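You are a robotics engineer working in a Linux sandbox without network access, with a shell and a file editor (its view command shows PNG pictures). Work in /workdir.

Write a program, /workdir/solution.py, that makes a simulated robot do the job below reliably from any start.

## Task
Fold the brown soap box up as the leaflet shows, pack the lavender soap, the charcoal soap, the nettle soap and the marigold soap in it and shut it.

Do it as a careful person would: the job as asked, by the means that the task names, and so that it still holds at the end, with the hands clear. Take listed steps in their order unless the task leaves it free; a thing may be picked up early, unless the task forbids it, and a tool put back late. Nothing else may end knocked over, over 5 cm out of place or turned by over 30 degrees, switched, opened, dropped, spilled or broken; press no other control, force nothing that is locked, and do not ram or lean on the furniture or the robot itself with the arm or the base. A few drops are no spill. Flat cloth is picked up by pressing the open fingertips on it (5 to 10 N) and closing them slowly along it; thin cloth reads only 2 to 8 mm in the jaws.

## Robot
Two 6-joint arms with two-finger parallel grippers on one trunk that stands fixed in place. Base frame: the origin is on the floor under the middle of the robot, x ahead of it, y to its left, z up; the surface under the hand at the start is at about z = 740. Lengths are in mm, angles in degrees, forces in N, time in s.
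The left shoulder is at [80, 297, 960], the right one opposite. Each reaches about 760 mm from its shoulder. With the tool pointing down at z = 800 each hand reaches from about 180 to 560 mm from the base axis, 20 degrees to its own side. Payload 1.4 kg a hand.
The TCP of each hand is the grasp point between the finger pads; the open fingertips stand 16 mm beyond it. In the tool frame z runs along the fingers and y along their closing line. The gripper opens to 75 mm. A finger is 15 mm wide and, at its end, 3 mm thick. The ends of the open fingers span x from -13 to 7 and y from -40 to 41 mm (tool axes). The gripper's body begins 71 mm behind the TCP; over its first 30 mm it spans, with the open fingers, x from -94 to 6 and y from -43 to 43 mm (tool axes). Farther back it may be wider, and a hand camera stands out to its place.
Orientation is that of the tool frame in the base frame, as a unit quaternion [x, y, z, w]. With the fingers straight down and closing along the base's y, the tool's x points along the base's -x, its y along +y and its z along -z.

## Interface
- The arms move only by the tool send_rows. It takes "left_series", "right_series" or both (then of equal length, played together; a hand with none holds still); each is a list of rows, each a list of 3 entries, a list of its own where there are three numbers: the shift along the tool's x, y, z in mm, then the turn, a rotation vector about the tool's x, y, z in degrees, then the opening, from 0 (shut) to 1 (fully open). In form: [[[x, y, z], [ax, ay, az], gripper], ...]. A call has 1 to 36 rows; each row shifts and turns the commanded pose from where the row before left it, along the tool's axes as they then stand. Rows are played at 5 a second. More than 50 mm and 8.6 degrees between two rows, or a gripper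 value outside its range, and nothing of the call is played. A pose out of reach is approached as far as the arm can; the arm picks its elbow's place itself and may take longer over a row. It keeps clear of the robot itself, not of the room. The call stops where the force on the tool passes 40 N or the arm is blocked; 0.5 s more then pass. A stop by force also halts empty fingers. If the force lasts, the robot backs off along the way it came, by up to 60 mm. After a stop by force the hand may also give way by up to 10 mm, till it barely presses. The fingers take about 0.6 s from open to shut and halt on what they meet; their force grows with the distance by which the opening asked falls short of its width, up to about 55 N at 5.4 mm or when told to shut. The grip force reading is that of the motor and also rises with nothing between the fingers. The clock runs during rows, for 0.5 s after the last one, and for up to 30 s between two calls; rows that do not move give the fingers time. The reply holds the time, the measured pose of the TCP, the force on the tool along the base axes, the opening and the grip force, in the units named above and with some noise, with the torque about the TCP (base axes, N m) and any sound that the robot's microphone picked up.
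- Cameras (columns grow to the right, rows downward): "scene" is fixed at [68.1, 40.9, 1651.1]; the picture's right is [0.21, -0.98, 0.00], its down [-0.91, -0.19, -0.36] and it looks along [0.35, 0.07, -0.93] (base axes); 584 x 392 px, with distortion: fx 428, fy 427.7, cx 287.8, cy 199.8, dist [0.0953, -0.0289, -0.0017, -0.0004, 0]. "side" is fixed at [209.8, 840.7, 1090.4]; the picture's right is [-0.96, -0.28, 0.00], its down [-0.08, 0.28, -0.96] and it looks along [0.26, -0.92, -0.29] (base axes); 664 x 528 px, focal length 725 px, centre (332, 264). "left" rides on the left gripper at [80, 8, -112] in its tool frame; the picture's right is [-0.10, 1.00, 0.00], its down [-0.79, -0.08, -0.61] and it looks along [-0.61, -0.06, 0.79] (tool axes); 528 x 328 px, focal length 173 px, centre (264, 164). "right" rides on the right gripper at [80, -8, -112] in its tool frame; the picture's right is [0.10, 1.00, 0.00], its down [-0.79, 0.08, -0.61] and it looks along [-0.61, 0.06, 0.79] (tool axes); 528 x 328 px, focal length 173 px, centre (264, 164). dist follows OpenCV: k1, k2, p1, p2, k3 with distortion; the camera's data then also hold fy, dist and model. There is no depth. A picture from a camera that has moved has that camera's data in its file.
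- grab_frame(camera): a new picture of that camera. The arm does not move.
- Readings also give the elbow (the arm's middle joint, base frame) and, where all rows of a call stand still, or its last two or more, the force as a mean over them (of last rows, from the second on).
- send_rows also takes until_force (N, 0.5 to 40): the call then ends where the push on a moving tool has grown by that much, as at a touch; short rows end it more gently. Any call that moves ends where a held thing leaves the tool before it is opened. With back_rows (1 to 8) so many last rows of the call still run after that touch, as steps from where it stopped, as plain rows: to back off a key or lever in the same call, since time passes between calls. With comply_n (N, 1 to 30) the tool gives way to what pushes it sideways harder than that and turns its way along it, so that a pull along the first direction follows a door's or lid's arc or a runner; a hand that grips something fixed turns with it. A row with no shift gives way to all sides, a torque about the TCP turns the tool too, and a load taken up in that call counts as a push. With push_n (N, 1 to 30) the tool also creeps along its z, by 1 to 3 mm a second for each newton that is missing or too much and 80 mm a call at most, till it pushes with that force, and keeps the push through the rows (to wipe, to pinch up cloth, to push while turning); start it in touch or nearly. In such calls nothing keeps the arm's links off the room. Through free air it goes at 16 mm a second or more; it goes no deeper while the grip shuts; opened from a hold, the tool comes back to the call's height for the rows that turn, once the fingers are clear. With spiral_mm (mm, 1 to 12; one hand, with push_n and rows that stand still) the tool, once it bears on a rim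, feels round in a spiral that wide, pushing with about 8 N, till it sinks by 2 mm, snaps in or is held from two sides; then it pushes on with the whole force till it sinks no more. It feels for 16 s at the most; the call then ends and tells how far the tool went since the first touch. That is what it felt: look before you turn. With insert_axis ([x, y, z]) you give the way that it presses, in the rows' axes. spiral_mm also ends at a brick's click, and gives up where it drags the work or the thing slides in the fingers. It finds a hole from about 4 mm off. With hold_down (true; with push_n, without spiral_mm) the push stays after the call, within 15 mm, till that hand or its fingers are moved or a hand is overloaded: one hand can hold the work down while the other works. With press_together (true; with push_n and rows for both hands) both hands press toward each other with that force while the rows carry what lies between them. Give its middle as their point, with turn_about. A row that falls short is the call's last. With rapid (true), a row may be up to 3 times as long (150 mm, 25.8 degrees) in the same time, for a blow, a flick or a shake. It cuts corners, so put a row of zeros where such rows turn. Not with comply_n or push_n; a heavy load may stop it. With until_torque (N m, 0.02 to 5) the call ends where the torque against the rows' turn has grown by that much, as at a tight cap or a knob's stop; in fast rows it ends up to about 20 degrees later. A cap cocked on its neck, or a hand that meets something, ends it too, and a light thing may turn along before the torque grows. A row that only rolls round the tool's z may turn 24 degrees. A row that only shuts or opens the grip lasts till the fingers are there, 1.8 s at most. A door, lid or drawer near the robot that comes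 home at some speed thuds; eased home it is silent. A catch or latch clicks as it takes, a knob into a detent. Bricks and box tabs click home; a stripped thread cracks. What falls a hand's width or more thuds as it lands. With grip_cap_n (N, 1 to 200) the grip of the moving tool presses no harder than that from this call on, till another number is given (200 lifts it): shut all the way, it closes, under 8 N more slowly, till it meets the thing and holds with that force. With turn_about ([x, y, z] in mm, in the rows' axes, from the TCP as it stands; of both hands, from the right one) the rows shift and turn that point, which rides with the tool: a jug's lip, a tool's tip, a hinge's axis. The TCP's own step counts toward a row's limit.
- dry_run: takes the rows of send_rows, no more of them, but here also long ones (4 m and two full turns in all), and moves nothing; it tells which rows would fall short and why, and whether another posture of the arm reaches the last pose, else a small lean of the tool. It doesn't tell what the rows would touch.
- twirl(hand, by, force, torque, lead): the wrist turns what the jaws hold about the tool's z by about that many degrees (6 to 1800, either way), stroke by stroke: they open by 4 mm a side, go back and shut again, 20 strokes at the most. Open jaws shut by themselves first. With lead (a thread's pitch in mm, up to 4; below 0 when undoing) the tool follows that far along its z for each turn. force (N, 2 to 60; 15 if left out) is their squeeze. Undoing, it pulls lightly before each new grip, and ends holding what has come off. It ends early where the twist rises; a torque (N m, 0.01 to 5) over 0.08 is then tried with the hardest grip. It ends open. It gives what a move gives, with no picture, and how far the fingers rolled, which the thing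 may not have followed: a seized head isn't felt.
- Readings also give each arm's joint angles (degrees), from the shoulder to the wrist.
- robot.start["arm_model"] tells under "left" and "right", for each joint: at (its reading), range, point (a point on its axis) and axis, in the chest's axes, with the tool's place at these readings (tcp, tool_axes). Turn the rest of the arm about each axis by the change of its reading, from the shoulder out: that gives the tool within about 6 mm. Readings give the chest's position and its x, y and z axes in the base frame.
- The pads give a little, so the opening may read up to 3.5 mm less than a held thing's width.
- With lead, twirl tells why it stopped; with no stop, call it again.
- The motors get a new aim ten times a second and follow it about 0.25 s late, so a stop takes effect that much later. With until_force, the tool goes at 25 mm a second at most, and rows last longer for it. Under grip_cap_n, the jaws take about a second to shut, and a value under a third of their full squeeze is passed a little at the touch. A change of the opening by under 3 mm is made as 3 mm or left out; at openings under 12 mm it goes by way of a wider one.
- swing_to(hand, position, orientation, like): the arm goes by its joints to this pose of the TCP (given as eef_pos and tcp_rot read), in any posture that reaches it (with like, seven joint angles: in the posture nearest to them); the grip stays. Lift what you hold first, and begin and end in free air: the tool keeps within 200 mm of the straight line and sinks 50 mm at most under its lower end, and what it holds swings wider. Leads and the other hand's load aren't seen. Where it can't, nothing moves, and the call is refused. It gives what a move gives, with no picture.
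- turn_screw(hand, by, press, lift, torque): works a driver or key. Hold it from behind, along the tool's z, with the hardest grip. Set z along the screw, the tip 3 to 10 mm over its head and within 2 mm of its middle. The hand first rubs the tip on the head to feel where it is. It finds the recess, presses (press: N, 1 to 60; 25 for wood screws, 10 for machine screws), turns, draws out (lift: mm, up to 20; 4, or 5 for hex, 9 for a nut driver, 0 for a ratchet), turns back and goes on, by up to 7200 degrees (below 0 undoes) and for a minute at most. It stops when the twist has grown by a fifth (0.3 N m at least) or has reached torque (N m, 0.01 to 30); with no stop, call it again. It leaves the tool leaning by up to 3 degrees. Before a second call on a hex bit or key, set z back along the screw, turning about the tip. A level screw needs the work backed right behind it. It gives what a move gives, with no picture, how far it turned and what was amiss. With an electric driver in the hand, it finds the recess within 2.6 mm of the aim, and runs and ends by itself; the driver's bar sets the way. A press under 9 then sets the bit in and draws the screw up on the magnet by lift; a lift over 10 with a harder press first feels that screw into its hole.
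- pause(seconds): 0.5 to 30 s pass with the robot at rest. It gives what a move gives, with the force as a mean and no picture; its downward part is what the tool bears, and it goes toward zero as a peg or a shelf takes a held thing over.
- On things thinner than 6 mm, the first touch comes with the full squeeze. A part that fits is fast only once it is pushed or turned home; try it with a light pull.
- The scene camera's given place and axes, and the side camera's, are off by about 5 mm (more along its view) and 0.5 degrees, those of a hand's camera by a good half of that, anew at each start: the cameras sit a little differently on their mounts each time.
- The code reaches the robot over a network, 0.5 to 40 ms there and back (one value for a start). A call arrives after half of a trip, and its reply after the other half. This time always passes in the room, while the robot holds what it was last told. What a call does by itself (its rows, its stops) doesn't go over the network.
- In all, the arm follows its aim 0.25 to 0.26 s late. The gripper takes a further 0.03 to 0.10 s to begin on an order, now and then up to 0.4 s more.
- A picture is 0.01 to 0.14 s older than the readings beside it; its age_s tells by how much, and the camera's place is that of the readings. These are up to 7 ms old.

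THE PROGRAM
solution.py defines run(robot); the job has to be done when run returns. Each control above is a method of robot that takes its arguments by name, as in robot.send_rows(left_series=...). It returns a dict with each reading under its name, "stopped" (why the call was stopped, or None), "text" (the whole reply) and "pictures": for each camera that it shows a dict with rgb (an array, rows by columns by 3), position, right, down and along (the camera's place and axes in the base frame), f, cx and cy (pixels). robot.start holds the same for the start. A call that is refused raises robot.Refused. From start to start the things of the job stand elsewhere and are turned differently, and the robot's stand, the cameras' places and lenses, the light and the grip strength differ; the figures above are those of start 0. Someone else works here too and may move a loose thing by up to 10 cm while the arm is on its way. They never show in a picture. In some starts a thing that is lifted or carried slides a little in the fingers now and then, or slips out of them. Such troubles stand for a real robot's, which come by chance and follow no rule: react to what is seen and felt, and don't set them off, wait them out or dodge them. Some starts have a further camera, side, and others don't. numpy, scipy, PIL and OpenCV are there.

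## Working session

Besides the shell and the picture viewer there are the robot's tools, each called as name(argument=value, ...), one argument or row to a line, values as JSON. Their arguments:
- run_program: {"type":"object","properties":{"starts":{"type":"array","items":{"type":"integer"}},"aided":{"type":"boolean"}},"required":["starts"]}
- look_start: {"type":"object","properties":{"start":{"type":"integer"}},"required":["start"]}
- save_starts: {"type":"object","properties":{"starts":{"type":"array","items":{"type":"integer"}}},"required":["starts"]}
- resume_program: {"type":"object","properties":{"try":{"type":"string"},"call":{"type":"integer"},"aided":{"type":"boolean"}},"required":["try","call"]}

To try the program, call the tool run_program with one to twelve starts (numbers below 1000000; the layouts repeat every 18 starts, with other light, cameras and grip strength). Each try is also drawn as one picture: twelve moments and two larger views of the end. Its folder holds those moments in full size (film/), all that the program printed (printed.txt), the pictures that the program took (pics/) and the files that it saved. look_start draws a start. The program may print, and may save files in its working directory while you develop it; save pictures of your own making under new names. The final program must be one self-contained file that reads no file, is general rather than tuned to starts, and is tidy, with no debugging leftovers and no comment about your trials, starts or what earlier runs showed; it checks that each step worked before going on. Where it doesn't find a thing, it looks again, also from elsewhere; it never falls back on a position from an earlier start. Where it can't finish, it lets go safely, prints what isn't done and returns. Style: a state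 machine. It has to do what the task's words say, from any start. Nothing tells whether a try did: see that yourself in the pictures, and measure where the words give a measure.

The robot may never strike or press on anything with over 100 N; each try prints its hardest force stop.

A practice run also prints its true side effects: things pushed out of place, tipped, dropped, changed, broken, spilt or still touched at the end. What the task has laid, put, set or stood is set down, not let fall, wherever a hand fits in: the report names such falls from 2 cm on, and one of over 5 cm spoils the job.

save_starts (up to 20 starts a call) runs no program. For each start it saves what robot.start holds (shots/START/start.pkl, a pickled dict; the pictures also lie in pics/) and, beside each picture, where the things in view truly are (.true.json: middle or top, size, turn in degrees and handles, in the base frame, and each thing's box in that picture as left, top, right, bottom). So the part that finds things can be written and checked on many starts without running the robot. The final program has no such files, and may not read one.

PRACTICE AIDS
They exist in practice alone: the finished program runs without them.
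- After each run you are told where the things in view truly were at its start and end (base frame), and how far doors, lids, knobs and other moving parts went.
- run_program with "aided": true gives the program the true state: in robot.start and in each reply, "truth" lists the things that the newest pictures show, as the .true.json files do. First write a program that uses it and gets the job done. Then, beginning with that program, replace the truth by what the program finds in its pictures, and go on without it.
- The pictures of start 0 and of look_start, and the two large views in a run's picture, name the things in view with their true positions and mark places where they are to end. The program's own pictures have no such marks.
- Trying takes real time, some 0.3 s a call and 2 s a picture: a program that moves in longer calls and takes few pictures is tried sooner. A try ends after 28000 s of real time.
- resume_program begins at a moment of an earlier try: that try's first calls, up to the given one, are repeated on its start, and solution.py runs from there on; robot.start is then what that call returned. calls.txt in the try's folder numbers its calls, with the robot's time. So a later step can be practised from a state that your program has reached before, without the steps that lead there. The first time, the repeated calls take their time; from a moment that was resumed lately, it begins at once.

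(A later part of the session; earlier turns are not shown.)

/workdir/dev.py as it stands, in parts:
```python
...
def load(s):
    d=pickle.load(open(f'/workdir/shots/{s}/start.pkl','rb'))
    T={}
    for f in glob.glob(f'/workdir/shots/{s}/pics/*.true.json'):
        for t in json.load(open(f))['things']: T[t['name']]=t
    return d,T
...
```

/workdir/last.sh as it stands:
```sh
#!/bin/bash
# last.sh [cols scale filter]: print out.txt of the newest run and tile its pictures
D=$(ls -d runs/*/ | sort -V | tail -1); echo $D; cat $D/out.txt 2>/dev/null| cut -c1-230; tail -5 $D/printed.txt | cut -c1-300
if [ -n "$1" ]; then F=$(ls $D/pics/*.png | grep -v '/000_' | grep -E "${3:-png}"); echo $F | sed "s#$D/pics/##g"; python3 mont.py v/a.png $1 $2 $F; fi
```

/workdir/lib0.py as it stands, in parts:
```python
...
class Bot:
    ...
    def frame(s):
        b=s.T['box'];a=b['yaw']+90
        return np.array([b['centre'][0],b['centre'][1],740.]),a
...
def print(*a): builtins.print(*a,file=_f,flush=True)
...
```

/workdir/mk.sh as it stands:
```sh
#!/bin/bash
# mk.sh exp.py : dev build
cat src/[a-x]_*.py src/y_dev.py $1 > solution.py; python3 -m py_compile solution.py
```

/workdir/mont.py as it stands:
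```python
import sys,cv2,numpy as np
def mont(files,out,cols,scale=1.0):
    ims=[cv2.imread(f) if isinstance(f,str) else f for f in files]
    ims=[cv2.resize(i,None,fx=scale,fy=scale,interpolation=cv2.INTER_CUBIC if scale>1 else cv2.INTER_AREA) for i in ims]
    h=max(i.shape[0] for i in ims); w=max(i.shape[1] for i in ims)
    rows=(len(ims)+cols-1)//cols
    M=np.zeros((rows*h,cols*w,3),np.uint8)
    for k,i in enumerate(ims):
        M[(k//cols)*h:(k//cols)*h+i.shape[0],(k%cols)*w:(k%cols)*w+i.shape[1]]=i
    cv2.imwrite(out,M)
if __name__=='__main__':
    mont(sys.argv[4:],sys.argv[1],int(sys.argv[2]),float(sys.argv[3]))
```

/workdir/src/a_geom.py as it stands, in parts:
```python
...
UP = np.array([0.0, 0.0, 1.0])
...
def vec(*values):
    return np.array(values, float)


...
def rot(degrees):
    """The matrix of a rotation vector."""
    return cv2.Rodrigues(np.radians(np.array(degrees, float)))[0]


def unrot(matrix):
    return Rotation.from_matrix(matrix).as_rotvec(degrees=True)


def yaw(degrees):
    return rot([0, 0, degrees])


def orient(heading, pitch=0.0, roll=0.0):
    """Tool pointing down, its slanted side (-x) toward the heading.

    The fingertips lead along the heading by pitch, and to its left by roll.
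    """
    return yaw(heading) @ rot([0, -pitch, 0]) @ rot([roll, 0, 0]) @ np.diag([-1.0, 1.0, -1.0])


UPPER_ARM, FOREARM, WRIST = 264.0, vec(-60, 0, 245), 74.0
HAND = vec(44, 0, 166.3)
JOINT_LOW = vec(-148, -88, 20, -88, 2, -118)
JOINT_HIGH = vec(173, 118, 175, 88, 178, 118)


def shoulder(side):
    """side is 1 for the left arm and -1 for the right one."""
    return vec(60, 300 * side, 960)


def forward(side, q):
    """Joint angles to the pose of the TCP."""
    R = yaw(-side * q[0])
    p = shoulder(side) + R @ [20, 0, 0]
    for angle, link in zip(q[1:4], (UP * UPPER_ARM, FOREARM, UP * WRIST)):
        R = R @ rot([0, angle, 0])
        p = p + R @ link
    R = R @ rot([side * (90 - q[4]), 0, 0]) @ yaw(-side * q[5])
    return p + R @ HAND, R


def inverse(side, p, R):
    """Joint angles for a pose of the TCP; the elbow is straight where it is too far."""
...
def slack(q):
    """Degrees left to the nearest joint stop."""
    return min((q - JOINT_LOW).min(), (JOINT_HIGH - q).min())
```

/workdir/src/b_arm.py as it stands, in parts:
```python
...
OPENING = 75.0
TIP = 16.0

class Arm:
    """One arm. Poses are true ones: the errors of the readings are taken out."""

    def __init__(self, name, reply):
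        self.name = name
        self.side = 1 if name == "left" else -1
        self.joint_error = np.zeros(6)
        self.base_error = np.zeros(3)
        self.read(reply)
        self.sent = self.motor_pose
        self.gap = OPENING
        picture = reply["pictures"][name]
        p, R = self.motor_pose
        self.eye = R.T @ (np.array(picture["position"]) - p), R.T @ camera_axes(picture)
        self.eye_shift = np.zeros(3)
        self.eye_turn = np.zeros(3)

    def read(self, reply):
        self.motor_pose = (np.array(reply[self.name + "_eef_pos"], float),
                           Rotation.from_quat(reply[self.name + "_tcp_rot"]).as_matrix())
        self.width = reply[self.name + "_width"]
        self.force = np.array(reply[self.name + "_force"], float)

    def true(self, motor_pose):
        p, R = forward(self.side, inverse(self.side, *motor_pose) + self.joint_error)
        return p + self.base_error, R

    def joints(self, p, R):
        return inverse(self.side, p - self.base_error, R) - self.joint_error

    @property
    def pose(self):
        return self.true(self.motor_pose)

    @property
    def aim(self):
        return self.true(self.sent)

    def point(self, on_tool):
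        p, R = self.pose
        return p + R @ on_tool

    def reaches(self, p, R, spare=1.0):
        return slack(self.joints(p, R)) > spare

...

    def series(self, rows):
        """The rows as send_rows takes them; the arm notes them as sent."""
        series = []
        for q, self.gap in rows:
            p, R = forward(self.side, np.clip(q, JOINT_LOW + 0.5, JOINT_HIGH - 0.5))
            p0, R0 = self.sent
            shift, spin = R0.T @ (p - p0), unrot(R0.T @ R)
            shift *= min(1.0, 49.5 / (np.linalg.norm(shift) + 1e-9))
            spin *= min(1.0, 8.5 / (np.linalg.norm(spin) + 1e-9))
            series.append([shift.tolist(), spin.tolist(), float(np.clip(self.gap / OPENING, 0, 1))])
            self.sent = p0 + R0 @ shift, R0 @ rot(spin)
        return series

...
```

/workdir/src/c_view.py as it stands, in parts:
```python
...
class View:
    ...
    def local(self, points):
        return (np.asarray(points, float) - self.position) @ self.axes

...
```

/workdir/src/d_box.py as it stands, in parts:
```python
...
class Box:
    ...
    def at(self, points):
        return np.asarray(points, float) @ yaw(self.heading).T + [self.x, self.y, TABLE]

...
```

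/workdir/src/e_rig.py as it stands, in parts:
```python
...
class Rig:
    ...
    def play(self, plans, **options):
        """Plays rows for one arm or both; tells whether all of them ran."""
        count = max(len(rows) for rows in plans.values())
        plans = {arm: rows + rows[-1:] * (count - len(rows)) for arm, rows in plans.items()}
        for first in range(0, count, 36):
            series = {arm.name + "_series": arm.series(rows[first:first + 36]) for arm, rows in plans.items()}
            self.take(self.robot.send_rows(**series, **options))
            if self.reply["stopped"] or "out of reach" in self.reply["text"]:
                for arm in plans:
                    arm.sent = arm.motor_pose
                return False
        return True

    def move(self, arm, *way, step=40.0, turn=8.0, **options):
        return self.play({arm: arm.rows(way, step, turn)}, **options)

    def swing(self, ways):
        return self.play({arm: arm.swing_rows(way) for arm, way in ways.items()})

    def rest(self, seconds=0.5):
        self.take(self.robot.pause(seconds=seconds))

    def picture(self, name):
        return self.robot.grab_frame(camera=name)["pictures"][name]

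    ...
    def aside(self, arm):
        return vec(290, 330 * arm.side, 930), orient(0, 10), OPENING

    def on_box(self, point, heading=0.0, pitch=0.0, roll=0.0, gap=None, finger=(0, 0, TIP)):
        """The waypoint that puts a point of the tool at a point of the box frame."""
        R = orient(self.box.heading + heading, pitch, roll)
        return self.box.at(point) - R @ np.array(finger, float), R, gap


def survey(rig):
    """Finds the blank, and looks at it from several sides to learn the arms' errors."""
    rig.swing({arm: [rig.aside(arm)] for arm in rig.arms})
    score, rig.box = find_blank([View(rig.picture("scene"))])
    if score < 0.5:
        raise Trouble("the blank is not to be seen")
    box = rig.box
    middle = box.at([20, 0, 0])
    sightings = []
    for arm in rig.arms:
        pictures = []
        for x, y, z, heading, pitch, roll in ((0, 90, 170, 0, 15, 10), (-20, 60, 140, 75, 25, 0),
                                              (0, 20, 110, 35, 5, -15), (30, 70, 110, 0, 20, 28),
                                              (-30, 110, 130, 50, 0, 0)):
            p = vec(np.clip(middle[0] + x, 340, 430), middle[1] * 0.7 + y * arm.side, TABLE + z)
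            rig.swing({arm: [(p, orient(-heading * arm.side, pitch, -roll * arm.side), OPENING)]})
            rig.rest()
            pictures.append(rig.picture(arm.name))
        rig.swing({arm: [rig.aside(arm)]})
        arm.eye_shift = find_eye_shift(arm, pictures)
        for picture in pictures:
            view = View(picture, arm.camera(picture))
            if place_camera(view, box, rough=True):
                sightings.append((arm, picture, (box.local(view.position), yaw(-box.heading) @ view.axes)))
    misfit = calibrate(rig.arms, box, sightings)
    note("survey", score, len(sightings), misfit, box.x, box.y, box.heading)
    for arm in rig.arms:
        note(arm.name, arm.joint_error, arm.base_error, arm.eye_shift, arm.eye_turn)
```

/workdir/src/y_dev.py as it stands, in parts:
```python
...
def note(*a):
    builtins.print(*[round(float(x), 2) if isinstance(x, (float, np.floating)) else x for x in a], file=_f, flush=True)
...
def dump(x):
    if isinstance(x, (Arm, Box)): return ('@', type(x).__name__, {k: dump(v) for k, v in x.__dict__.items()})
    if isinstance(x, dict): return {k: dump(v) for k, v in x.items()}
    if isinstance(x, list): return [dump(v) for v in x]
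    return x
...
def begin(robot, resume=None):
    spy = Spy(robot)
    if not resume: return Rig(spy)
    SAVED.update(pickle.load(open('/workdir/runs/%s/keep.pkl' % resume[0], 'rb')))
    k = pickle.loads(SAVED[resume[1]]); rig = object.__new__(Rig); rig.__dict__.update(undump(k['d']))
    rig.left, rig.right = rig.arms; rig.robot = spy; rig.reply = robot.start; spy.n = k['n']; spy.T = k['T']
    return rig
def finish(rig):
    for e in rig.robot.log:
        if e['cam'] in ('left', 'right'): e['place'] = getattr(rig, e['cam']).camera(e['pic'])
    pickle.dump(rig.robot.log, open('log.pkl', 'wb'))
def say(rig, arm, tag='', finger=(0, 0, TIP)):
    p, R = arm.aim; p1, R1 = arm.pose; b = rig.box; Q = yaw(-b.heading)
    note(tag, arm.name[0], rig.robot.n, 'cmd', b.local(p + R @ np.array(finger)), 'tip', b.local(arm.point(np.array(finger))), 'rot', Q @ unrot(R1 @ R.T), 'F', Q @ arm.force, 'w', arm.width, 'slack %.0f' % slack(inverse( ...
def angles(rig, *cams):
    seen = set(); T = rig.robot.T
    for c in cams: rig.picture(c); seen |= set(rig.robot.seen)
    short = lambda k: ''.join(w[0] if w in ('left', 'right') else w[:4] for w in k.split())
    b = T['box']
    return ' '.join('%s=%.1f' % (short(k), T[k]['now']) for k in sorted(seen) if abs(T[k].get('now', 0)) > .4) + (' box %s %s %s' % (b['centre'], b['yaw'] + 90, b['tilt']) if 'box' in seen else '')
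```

resume_program(
  try="015_start17",
  call=43,
  aided=true,
)

```text
start 17: the program ran to its end; ended at 66 s after 11 calls; force stops 0; side effects: soap box is still touched; picture: runs/016_start17/film.png
truly, at the start (base frame, mm): brown soap box middle [475.0, -24.0, 741.0], turned -86.0 degrees; lavender soap middle [366.0, 171.0, 752.0], turned 121.0 degrees; brown soap box inside top [477.0, -24.0, 743.0], turned -86.0 degrees; charcoal soap middle [590.0, 177.0, 752.0], turned 156.0 degrees; nettle soap middle [520.0, -225.0, 752.0], turned 0.0 degrees; marigold soap middle [517.0, -344.0, 752.0], turned 93.0 degrees; brown soap box left front ear middle [373.0, 80.0, 741.0], turned to 0.0 degrees (shut 90.0, open 0.0); brown soap box inner wall middle [337.0, -34.0, 741.0], turned to 0.0 degrees (shut 90.0, open 0.0); brown soap box wall top middle [359.0, -32.0, 741.0], turned to 0.0 degrees (shut 90.0, open 0.0); brown soap box front wall middle [382.0, -31.0, 741.0], turned to -0.0 degrees (shut 90.0, open 0.0); brown soap box right front ear middle [388.0, -142.0, 741.0], turned to 0.0 degrees (shut 90.0, open 0.0); brown soap box left side middle [467.0, 87.0, 741.0], turned to 0.0 degrees (shut 90.0, open 0.0); brown soap box right side middle [483.0, -135.0, 741.0], turned to 0.0 degrees (shut 90.0, open 0.0); brown soap box left back ear middle [560.0, 93.0, 741.0], turned to 0.0 degrees (shut 90.0, open 0.0); brown soap box back wall middle [569.0, -18.0, 741.0], turned to -0.0 degrees (shut 90.0, open 0.0); brown soap box right back ear middle [576.0, -128.0, 741.0], turned to 0.0 degrees (shut 90.0, open 0.0)
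truly, at the end (base frame, mm): brown soap box middle [449.0, -44.0, 741.0], turned -85.0 degrees; lavender soap middle [366.0, 171.0, 752.0], turned 121.0 degrees; brown soap box inside top [451.0, -44.0, 743.0], turned -85.0 degrees; charcoal soap middle [590.0, 177.0, 752.0], turned 156.0 degrees; nettle soap middle [520.0, -225.0, 752.0], turned 0.0 degrees; marigold soap middle [517.0, -344.0, 752.0], turned 93.0 degrees; brown soap box right side middle [459.0, -155.0, 741.0], turned to 0.0 degrees (shut 90.0, open 0.0); brown soap box right front ear middle [365.0, -164.0, 742.0], turned to 0.1 degrees (shut 90.0, open 0.0); brown soap box front wall middle [355.0, -53.0, 742.0], turned to 0.1 degrees (shut 90.0, open 0.0); brown soap box left side middle [438.0, 66.0, 742.0], turned to 0.2 degrees (shut 90.0, open 0.0); brown soap box back wall middle [542.0, -35.0, 741.0], turned to 0.0 degrees (shut 90.0, open 0.0); brown soap box wall top middle [333.0, -56.0, 742.0], turned to -0.0 degrees (shut 90.0, open 0.0); brown soap box left front ear middle [344.0, 57.0, 742.0], turned to 0.0 degrees (shut 90.0, open 0.0); brown soap box inner wall middle [310.0, -58.0, 742.0], turned to -0.0 degrees (shut 90.0, open 0.0); brown soap box right back ear middle [552.0, -146.0, 742.0], turned to 0.2 degrees (shut 90.0, open 0.0); brown soap box left back ear middle [531.0, 75.0, 742.0], turned to 0.2 degrees (shut 90.0, open 0.0)
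truly, parts that move: brown soap box left front ear turns from 90 (shut) to 0 (open) degrees: 0 at the start, 0 to 0 on the way, 0 at the end; brown soap box inner wall turns from 90 (shut) to 0 (open) degrees: 0 at the start, 0 to 0 on the way, -0 at the end; brown soap box wall top turns from 90 (shut) to 0 (open) degrees: 0 at the start, 0 to 0 on the way, -0 at the end; brown soap box front wall turns from 90 (shut) to 0 (open) degrees: -0 at the start, -0 to 0.1 on the way, 0.1 at the end; brown soap box right front ear turns from 90 (shut) to 0 (open) degrees: 0 at the start, 0 to 0.1 on the way, 0.1 at the end; brown soap box left side turns from 90 (shut) to 0 (open) degrees: 0 at the start, 0 to 0.2 on the way, 0.2 at the end; brown soap box right side turns from 90 (shut) to 0 (open) degrees: 0 at the start, 0 to 0.1 on the way, 0 at the end; brown soap box left back ear turns from 90 (shut) to 0 (open) degrees: 0 at the start, 0 to 0.2 on the way, 0.2 at the end
```

```bash
cd /workdir && ./last.sh
```

```text
runs/016_start17/
hold l 45 cmd [-10.   5. -35.] tip [  0.2 -13.7   4.7] rot [-6.  -2.2 -1.8] F [-4.5  3.9 10.3] w 0.0 slack 60
down r 46 cmd [ -20.  -142.7   -4. ] tip [ -18.6 -143.8    3.5] rot [ 0.2 -0.5  0. ] F [-1.4 -1.1  3.6] w 75.0 slack 46
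push r 47 cmd [-20.  -80.7  -4. ] tip [ -20.3 -100.6    3.7] rot [-4.2  0.1 -0.4] F [-6.  -5.5  4.7] w 75.0 slack 45
 box [449.0, -44.0, 741.0] 5.0 0 r 49 cmd [-20.  -75.7  36. ] tip [-20.7 -76.8  32.7] rot [-0.5  0.4 -0.1] F [-3.4  0.6 -0.8] w 75.0 slack 43
 box [449.0, -44.0, 741.0] 5.0 0 r 52 cmd [-20.  -70.7  30. ] tip [-20.3 -70.6  28.8] rot [-0.6  0.3 -0. ] F [0.8 0.2 0.4] w 75.0 slack 46
 box [449.0, -44.0, 741.0] 5.0 0
```

```bash
cd /workdir && cat > e5.py <<'E'
def run(robot):
    rig=begin(robot,('015_start17','dragged'));L,R=rig.arms;W=rig.on_box;b=rig.box
    D=[]
    def rec(a):
        rig.rest(1.0);r=rig.reply
        D.append((a.side,inverse(a.side,*a.sent),inverse(a.side,*a.motor_pose),np.array(r.get(a.name+'_mean force',r[a.name+'_force'])),np.array(r[a.name+'_torque'])))
    rig.swing({L:[rig.aside(L)]})
    for hd,pt,ro,u,v,g in((0,0,0,-70,-170,0),(60,25,0,-120,-150,0),(0,0,35,-50,-160,0),(0,0,12,-80,-200,75)):
        fin=(0,-g/2,TIP)
        w=lambda du,dv,z,dh=0:W([u+du,v+dv,z],hd+dh,pt,ro,g,fin)
        rig.swing({R:[w(0,0,50)]});rec(R)
        for k in((0,0,-10),(0,0,-22),(12,0,-22),(-12,0,-22),(0,12,-22),(0,-12,-22),(0,0,-22,12),(0,0,-22,-12)):
            rig.move(R,w(*k),step=12);rec(R)
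        rig.move(R,w(0,0,50));rec(R)
    note(list(rig.reply.keys()))
    pickle.dump(D,open('D.pkl','wb'))
E
./mk.sh e5.py
```

```text
(no output)
```

resume_program(
  try="015_start17",
  call=43,
  aided=false,
)

```text
start 17: the program ran to its end; ended at 162 s after 81 calls; force stops 0; side effects: none; picture: runs/017_start17/film.png
truly, at the start (base frame, mm): brown soap box middle [475.0, -24.0, 741.0], turned -86.0 degrees; lavender soap middle [366.0, 171.0, 752.0], turned 121.0 degrees; brown soap box inside top [477.0, -24.0, 743.0], turned -86.0 degrees; charcoal soap middle [590.0, 177.0, 752.0], turned 156.0 degrees; nettle soap middle [520.0, -225.0, 752.0], turned 0.0 degrees; marigold soap middle [517.0, -344.0, 752.0], turned 93.0 degrees; brown soap box left front ear middle [373.0, 80.0, 741.0], turned to 0.0 degrees (shut 90.0, open 0.0); brown soap box inner wall middle [337.0, -34.0, 741.0], turned to 0.0 degrees (shut 90.0, open 0.0); brown soap box wall top middle [359.0, -32.0, 741.0], turned to 0.0 degrees (shut 90.0, open 0.0); brown soap box front wall middle [382.0, -31.0, 741.0], turned to -0.0 degrees (shut 90.0, open 0.0); brown soap box right front ear middle [388.0, -142.0, 741.0], turned to 0.0 degrees (shut 90.0, open 0.0); brown soap box left side middle [467.0, 87.0, 741.0], turned to 0.0 degrees (shut 90.0, open 0.0); brown soap box right side middle [483.0, -135.0, 741.0], turned to 0.0 degrees (shut 90.0, open 0.0); brown soap box left back ear middle [560.0, 93.0, 741.0], turned to 0.0 degrees (shut 90.0, open 0.0); brown soap box back wall middle [569.0, -18.0, 741.0], turned to -0.0 degrees (shut 90.0, open 0.0); brown soap box right back ear middle [576.0, -128.0, 741.0], turned to 0.0 degrees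 (shut 90.0, open 0.0)
truly, at the end (base frame, mm): brown soap box middle [437.0, -27.0, 742.0], turned -85.0 degrees; lavender soap middle [366.0, 171.0, 752.0], turned 121.0 degrees; brown soap box inside top [439.0, -27.0, 743.0], turned -85.0 degrees; charcoal soap middle [590.0, 177.0, 752.0], turned 156.0 degrees; nettle soap middle [520.0, -225.0, 752.0], turned 0.0 degrees; marigold soap middle [517.0, -344.0, 752.0], turned 93.0 degrees; brown soap box right front ear middle [353.0, -146.0, 742.0], turned to 0.0 degrees (shut 90.0, open 0.0); brown soap box right side middle [447.0, -137.0, 742.0], turned to 0.1 degrees (shut 90.0, open 0.0); brown soap box front wall middle [344.0, -35.0, 742.0], turned to 0.1 degrees (shut 90.0, open 0.0); brown soap box wall top middle [321.0, -37.0, 742.0], turned to -0.0 degrees (shut 90.0, open 0.0); brown soap box inner wall middle [299.0, -39.0, 742.0], turned to -0.0 degrees (shut 90.0, open 0.0); brown soap box right back ear middle [540.0, -129.0, 742.0], turned to 0.0 degrees (shut 90.0, open 0.0); gift crate middle [458.0, 400.0, 756.0], turned -90.0 degrees; brown soap box back wall middle [531.0, -18.0, 742.0], turned to -0.0 degrees (shut 90.0, open 0.0); brown soap box right lid wing middle [630.0, -112.0, 742.0], turned to 0.0 degrees (shut 90.0, open 0.0); brown soap box left front ear middle [333.0, 75.0, 742.0], turned to 0.0 degrees (shut 90.0, open 0.0)
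truly, parts that move: brown soap box left front ear turns from 90 (shut) to 0 (open) degrees: 0 at the start, 0 to 0 on the way, 0 at the end; brown soap box inner wall turns from 90 (shut) to 0 (open) degrees: 0 at the start, 0 to 0 on the way, -0 at the end; brown soap box wall top turns from 90 (shut) to 0 (open) degrees: 0 at the start, 0 to 0 on the way, -0 at the end; brown soap box front wall turns from 90 (shut) to 0 (open) degrees: -0 at the start, -0 to 0.1 on the way, 0.1 at the end; brown soap box right front ear turns from 90 (shut) to 0 (open) degrees: 0 at the start, 0 to 0 on the way, 0 at the end; brown soap box left side turns from 90 (shut) to 0 (open) degrees: 0 at the start, 0 to 0.1 on the way, 0.1 at the end; brown soap box right side turns from 90 (shut) to 0 (open) degrees: 0 at the start, 0 to 0.1 on the way, 0.1 at the end; brown soap box left back ear turns from 90 (shut) to 0 (open) degrees: 0 at the start, 0 to 0 on the way, 0 at the end
```

```bash
cd /workdir && ./last.sh; cat > t7.py <<'E'
import pickle,glob
exec(open('src/a_geom.py').read())
np.set_printoptions(suppress=True,linewidth=200,precision=2)
D=pickle.load(open(sorted(glob.glob('runs/*/D.pkl'))[-1],'rb'))
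X=[];Y=[]
for s,qc,q,F,T in D:
    p,R=forward(s,q);J=np.zeros((6,6))
    for i in range(6):
        p1,R1=forward(s,q+np.eye(6)[i]*.01);J[:,i]=np.r_[(p1-p)/1000,np.radians(unrot(R1@R.T))]/np.radians(.01)
    X.append(qc-q);Y.append(-J.T@np.r_[F,T])
X=np.array(X);Y=np.array(Y)
for i in range(6):
    k,c=np.polyfit(X[:,i],Y[:,i],1);print(i+1,'Nm/deg %.3f  Nm/rad %.1f off %.2f rms %.3f range'%(k,k*57.3,c,np.std(Y[:,i]-k*X[:,i]-c)),X[:,i].min().round(1),X[:,i].max().round(1),'free',X[[0,9,10,19,20,29,30,39],i])
E
python3 t7.py
```

```text
runs/017_start17/
['stopped', 'text', 't', 'left_eef_pos', 'left_tcp_rot', 'left_force', 'left_mean force', 'left_torque', 'left_width', 'left_grasp_force', 'left_joint angles', 'left_elbow', 'right_eef_pos', 'right_tcp_rot', 'right_force', 'right_
1 Nm/deg 1.151  Nm/rad 65.9 off 0.03 rms 0.210 range -0.8 2.1 free [-0.06  0.32  0.06  0.05 -0.06  0.34  0.21 -0.13]
2 Nm/deg 1.251  Nm/rad 71.7 off -0.04 rms 0.518 range -0.6 5.5 free [ 0.05 -0.06 -0.22  0.16  0.54 -0.6  -0.5  -0.31]
3 Nm/deg 1.271  Nm/rad 72.9 off 0.08 rms 0.398 range -0.9 1.9 free [-0.19 -0.66  0.26 -0.9  -0.35  0.    0.22 -0.36]
4 Nm/deg 0.194  Nm/rad 11.1 off -0.09 rms 0.392 range -8.3 0.8 free [ 0.41  0.74 -0.53  0.7   0.19  0.03 -0.08  0.83]
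5 Nm/deg 0.218  Nm/rad 12.5 off 0.01 rms 0.120 range -2.2 3.0 free [ 0.14  0.09 -0.42 -0.39 -0.34  0.38 -0.06 -0.36]
6 Nm/deg 0.179  Nm/rad 10.3 off 0.03 rms 0.044 range -2.0 0.8 free [ 0.03 -0.16 -0.25 -0.01  0.06 -0.07  0.21 -0.64]
```

```bash
cd /workdir
python3 - <<'E'
s=open('src/a_geom.py').read()
s=s.replace('''def forward(side, q):
    """Joint angles to the pose of the TCP."""
    R = yaw(-side * q[0])
    p = shoulder(side) + R @ [20, 0, 0]
    for angle, link in zip(q[1:4], (UP * UPPER_ARM, FOREARM, UP * WRIST)):
        R = R @ rot([0, angle, 0])
        p = p + R @ link
    R = R @ rot([side * (90 - q[4]), 0, 0]) @ yaw(-side * q[5])
    return p + R @ HAND, R
''','''def chain(side, q):
    """The joints' places and axes, and the tool's rotation."""
    R = yaw(-side * q[0])
    places, axes = [shoulder(side), shoulder(side) + R @ [20, 0, 0]], [-side * UP]
    for angle, link in zip(q[1:4], (UP * UPPER_ARM, FOREARM, UP * WRIST)):
        axes.append(R[:, 1])
        R = R @ rot([0, angle, 0])
        places.append(places[-1] + R @ link)
    axes.append(-side * R[:, 0])
    R = R @ rot([side * (90 - q[4]), 0, 0]) @ yaw(-side * q[5])
    return np.array(places + places[-1:]), np.array(axes + [-side * R[:, 2]]), R


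def forward(side, q):
    """Joint angles to the pose of the TCP."""
    places, _, R = chain(side, q)
    return places[-1] + R @ HAND, R


def lead(side, q, point, force):
    """How far the soft joints' command must lead for a point of the tool to exert a force."""
    places, axes, R = chain(side, q)
    levers = (places[-1] + R @ (HAND + point) - places) / 1000
    return np.degrees((np.cross(levers, force) * axes).sum(1) / JOINT_STIFFNESS)
''')
s=s.replace("JOINT_HIGH = vec(173, 118, 175, 88, 178, 118)\n","JOINT_HIGH = vec(173, 118, 175, 88, 178, 118)\nJOINT_STIFFNESS = vec(78, 78, 78, 11, 11, 11)  # N m per radian\n")
open('src/a_geom.py','w').write(s)
s=open('src/b_arm.py').read()
s=s.replace('''

class Arm:''','''

class Aim:
    """A waypoint: where a point of the tool is to be, how the tool is turned, and what it exerts there."""

    def __init__(self, place, R, gap=None, point=(0, 0, TIP), force=(0, 0, 0)):
        self.place, self.R, self.gap = np.array(place, float), R, gap
        self.point, self.force = np.array(point, float), np.array(force, float)

    @property
    def tcp(self):
        return self.place - self.R @ self.point

    def toward(self, other, t):
        here = self.tcp + self.R @ other.point
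        return Aim(here + (other.place - here) * t, self.R @ rot(unrot(self.R.T @ other.R) * t), other.gap,
                   other.point, self.force + (other.force - self.force) * t)

    def shifted(self, by, gap=None, force=(0, 0, 0)):
        return Aim(self.place + by, self.R, gap, self.point, force)


class Arm:''')
s=s.replace('''        self.sent = self.motor_pose
        self.gap = OPENING
''','''        self.gap = OPENING
        self.give_in()
''')
s=s.replace('''    @property
    def aim(self):
        return self.true(self.sent)

''','''    def give_in(self):
        """After a stop the command is where the arm is."""
        self.sent = self.motor_pose
        self.aim = Aim(*self.pose, point=(0, 0, 0))

    def command(self, aim):
        q = self.joints(aim.tcp, aim.R)
        return q + lead(self.side, q, aim.point, aim.force)

''')
i=s.index('    def reaches');j=s.index('    def series')
s=s[:i]+'''    def reaches(self, aim, spare=1.0):
        return slack(self.command(aim)) > spare

    def stride(self, joints, step, turn):
        """The number of rows that a run of joint angles needs."""
        poses = [forward(self.side, q) for q in joints]
        load = max(max(np.linalg.norm(b[0] - a[0]) / step, np.linalg.norm(unrot(a[1].T @ b[1])) / turn)
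                   for a, b in zip(poses, poses[1:]))
        return max(1, int(np.ceil(load * (len(poses) - 1))))

    def rows(self, way, step=40.0, turn=8.0):
        """Rows along straight lines through the waypoints."""
        rows, gap = [], self.gap
        for aim in way:
            gap = gap if aim.gap is None else aim.gap
            count = self.stride([self.command(self.aim.toward(aim, t)) for t in np.linspace(0, 1, 5)], step, turn)
            rows += [(self.command(self.aim.toward(aim, t)), gap) for t in np.arange(1, count + 1) / count]
            self.aim = aim
        return rows

    def swing_rows(self, way):
        """Rows through the waypoints that move the joints evenly, for free air."""
        rows, q, gap = [], inverse(self.side, *self.sent), self.gap
        for aim in way:
            gap = gap if aim.gap is None else aim.gap
            end = np.clip(self.command(aim), JOINT_LOW + 1, JOINT_HIGH - 1)
            count = self.stride(np.linspace(q, end, 7), 45, 8)
            rows += [(joints, gap) for joints in np.linspace(q, end, count + 1)[1:]]
            q, self.aim = end, aim
        return rows

'''+s[j:]
open('src/b_arm.py','w').write(s)
s=open('src/e_rig.py').read()
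s=s.replace("                    arm.sent = arm.motor_pose\n","                    arm.give_in()\n")
s=s.replace("return vec(290, 330 * arm.side, 930), orient(0, 10), OPENING","return Aim((290, 330 * arm.side, 915), orient(0, 10), OPENING)")
i=s.index('    def on_box');j=s.index('def survey')
s=s[:i]+'''    def on_box(self, place, heading=0.0, pitch=0.0, roll=0.0, gap=None, point=(0, 0, TIP), force=(0, 0, 0)):
        """A waypoint given in the box frame."""
        box = self.box
        return Aim(box.at(place), orient(box.heading + heading, pitch, roll), gap, point, yaw(box.heading) @ force)


'''+s[j:]
s=s.replace("[(p, orient(-heading * arm.side, pitch, -roll * arm.side), OPENING)]","[Aim(p, orient(-heading * arm.side, pitch, -roll * arm.side), OPENING, (0, 0, 0))]")
open('src/e_rig.py','w').write(s)
s=open('src/y_dev.py').read()
s=s.replace("(Arm, Box)","(Arm, Box, Aim)").replace("    return rig\ndef finish","    for a in rig.arms:\n        if 'aim' not in a.__dict__: a.aim = Aim(*a.true(a.sent), point=(0, 0, 0))\n    return rig\ndef finish")
i=s.index('def say');j=s.index('def angles')
s=s[:i]+'''def say(rig, arm, tag=''):
    a = arm.aim; R1 = arm.pose[1]; b = rig.box; Q = yaw(-b.heading)
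    note(arm.name[0], rig.robot.n, 'aim', b.local(a.place), Q @ a.force if a.force.any() else '', 'tip', b.local(arm.point(a.point)), 'rot', Q @ unrot(R1 @ a.R.T), 'F', Q @ arm.force, 'w', arm.width, 'sl %.0f' % slack(inverse(arm.side, *arm.sent)), tag)
'''+s[j:]
open('src/y_dev.py','w').write(s)
E
cat > e5.py <<'E'
def run(robot):
    rig=begin(robot,('015_start17','dragged'));L,R=rig.arms;W=rig.on_box;b=rig.box
    fin=(0,-37.5,TIP)
    s=lambda d,z,ro,fv=0,fz=0:W([-20,-130.7+d,z],0,0,ro,75,fin,(0,fv,fz))
    h=lambda z,f=0:W([-10,5,z],5,5,-35,0,force=(0,0,-f))
    rig.swing({L:[h(50)],R:[s(-15,60,5)]})
    rig.move(L,h(3),h(3,22),step=12);say(rig,L,'hold')
    rig.move(R,s(-12,20,5),s(-10,0,5,0,-3),step=10);say(rig,R,'down')
    rig.move(R,s(0,0,5,11,-3),step=12);say(rig,R,'push')
    rig.move(R,s(0,2,5,11,2),s(3,15,5,11,5),s(11,27,8,11,2),step=10);say(rig,R,angles(rig,'right'))
    rig.picture('side')
    rig.move(R,s(25,30,12,9,0),step=5);say(rig,R,angles(rig,'right'))
    rig.move(R,s(-15,30,12),step=10);note(angles(rig,'right'))
    finish(rig)
E
./mk.sh e5.py
```

```text
(no output)
```

resume_program(
  try="015_start17",
  call=43,
  aided=true,
)

```text
start 17: the program ran to its end; ended at 68 s after 11 calls; force stops 0; side effects: soap box is still touched; picture: runs/018_start17/film.png
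truly, at the start (base frame, mm): brown soap box middle [475.0, -24.0, 741.0], turned -86.0 degrees; lavender soap middle [366.0, 171.0, 752.0], turned 121.0 degrees; brown soap box inside top [477.0, -24.0, 743.0], turned -86.0 degrees; charcoal soap middle [590.0, 177.0, 752.0], turned 156.0 degrees; nettle soap middle [520.0, -225.0, 752.0], turned 0.0 degrees; marigold soap middle [517.0, -344.0, 752.0], turned 93.0 degrees; brown soap box left front ear middle [373.0, 80.0, 741.0], turned to 0.0 degrees (shut 90.0, open 0.0); brown soap box inner wall middle [337.0, -34.0, 741.0], turned to 0.0 degrees (shut 90.0, open 0.0); brown soap box wall top middle [359.0, -32.0, 741.0], turned to 0.0 degrees (shut 90.0, open 0.0); brown soap box front wall middle [382.0, -31.0, 741.0], turned to -0.0 degrees (shut 90.0, open 0.0); brown soap box right front ear middle [388.0, -142.0, 741.0], turned to 0.0 degrees (shut 90.0, open 0.0); brown soap box left side middle [467.0, 87.0, 741.0], turned to 0.0 degrees (shut 90.0, open 0.0); brown soap box right side middle [483.0, -135.0, 741.0], turned to 0.0 degrees (shut 90.0, open 0.0); brown soap box left back ear middle [560.0, 93.0, 741.0], turned to 0.0 degrees (shut 90.0, open 0.0); brown soap box back wall middle [569.0, -18.0, 741.0], turned to -0.0 degrees (shut 90.0, open 0.0); brown soap box right back ear middle [576.0, -128.0, 741.0], turned to 0.0 degrees (shut 90.0, open 0.0)
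truly, at the end (base frame, mm): brown soap box middle [437.0, -27.0, 741.0], turned -85.0 degrees; lavender soap middle [366.0, 171.0, 752.0], turned 121.0 degrees; brown soap box inside top [439.0, -27.0, 743.0], turned -85.0 degrees; charcoal soap middle [590.0, 177.0, 752.0], turned 156.0 degrees; nettle soap middle [520.0, -225.0, 752.0], turned 0.0 degrees; marigold soap middle [517.0, -344.0, 752.0], turned 93.0 degrees; brown soap box right side middle [447.0, -135.0, 752.0], turned to 31.2 degrees (shut 90.0, open 0.0); brown soap box right front ear middle [352.0, -143.0, 752.0], turned to 0.0 degrees (shut 90.0, open 0.0); brown soap box front wall middle [344.0, -35.0, 742.0], turned to 0.1 degrees (shut 90.0, open 0.0); brown soap box left side middle [427.0, 84.0, 742.0], turned to 0.1 degrees (shut 90.0, open 0.0); brown soap box wall top middle [321.0, -37.0, 742.0], turned to -0.0 degrees (shut 90.0, open 0.0); brown soap box back wall middle [531.0, -18.0, 741.0], turned to 0.1 degrees (shut 90.0, open 0.0); brown soap box right back ear middle [539.0, -126.0, 751.0], turned to 0.0 degrees (shut 90.0, open 0.0); brown soap box inner wall middle [299.0, -39.0, 742.0], turned to -0.0 degrees (shut 90.0, open 0.0); brown soap box left front ear middle [333.0, 75.0, 742.0], turned to 0.0 degrees (shut 90.0, open 0.0); brown soap box left back ear middle [520.0, 92.0, 742.0], turned to 0.0 degrees (shut 90.0, open 0.0)
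truly, parts that move: brown soap box left front ear turns from 90 (shut) to 0 (open) degrees: 0 at the start, 0 to 0 on the way, 0 at the end; brown soap box inner wall turns from 90 (shut) to 0 (open) degrees: 0 at the start, 0 to 0 on the way, -0 at the end; brown soap box wall top turns from 90 (shut) to 0 (open) degrees: 0 at the start, 0 to 0 on the way, -0 at the end; brown soap box front wall turns from 90 (shut) to 0 (open) degrees: -0 at the start, -0 to 0.1 on the way, 0.1 at the end; brown soap box right front ear turns from 90 (shut) to 0 (open) degrees: 0 at the start, 0 to 0 on the way, 0 at the end; brown soap box left side turns from 90 (shut) to 0 (open) degrees: 0 at the start, 0 to 0.1 on the way, 0.1 at the end; brown soap box right side turns from 90 (shut) to 0 (open) degrees: 0 at the start, 0 to 66 on the way, 31.2 at the end; brown soap box left back ear turns from 90 (shut) to 0 (open) degrees: 0 at the start, 0 to 0 on the way, 0 at the end
```

```bash
cd /workdir && ./last.sh
```

```text
runs/018_start17/
l 45 aim [-10.   5.   3.] [  0.   0. -22.] tip [-13.4   7.1   1.5] rot [0.3 1.  0.1] F [-5.5  4.4 24.8] w 0.0 sl 59 hold
r 46 aim [ -20.  -140.7    0. ] [ 0.  0. -3.] tip [ -21.1 -142.5    0.2] rot [0.2 0.1 0. ] F [-6.3 -2.3  3.4] w 75.0 sl 44 down
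r 47 aim [ -20.  -130.7    0. ] [-0. 11. -3.] tip [ -20.  -125.5    1.4] rot [ 1.7  0.3 -0.1] F [ 7.  -8.   2.8] w 75.0 sl 48 push
r 49 aim [ -20.  -119.7   27. ] [-0. 11.  2.] tip [ -19.3 -112.8   32.1] rot [ 1.3 -0.1  0.3] F [ 8.1 -6.2 -1.3] w 75.0 sl 43 rside=47.5 box [437.0, -27.0, 741.0] 5.0 0
r 52 aim [ -20.  -105.7   30. ] [-0.  9.  0.] tip [ -19.8 -102.8   37.8] rot [0.5 0.1 0.3] F [-1.9 -8.9  1.6] w 75.0 sl 44 rside=66.0 box [437.0, -27.0, 741.0] 5.0 0
rside=31.2 box [437.0, -27.0, 741.0] 5.0 0
```

```bash
cd /workdir; ls; wc -l src/*.py; cat mk.sh last.sh
```

```text
__pycache__
dev.py
e1.py
e2.py
e3.py
e4.py
e5.py
fit0.py
kin.py
last.sh
lib0.py
mk.sh
mont.py
pics
runs
shots
solution.py
src
start0
t1.py
t2.py
t3.py
t4.py
t5.py
t6.py
t7.py
tab.py
v
  117 src/a_geom.py
  124 src/b_arm.py
  110 src/c_view.py
  125 src/d_box.py
   84 src/e_rig.py
   64 src/y_dev.py
  624 total
#!/bin/bash
# mk.sh exp.py : dev build
cat src/[a-x]_*.py src/y_dev.py $1 > solution.py; python3 -m py_compile solution.py
#!/bin/bash
# last.sh [cols scale filter]: print out.txt of the newest run and tile its pictures
D=$(ls -d runs/*/ | sort -V | tail -1); echo $D; cat $D/out.txt 2>/dev/null| cut -c1-230; tail -5 $D/printed.txt | cut -c1-300
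if [ -n "$1" ]; then F=$(ls $D/pics/*.png | grep -v '/000_' | grep -E "${3:-png}"); echo $F | sed "s#$D/pics/##g"; python3 mont.py v/a.png $1 $2 $F; fi
```

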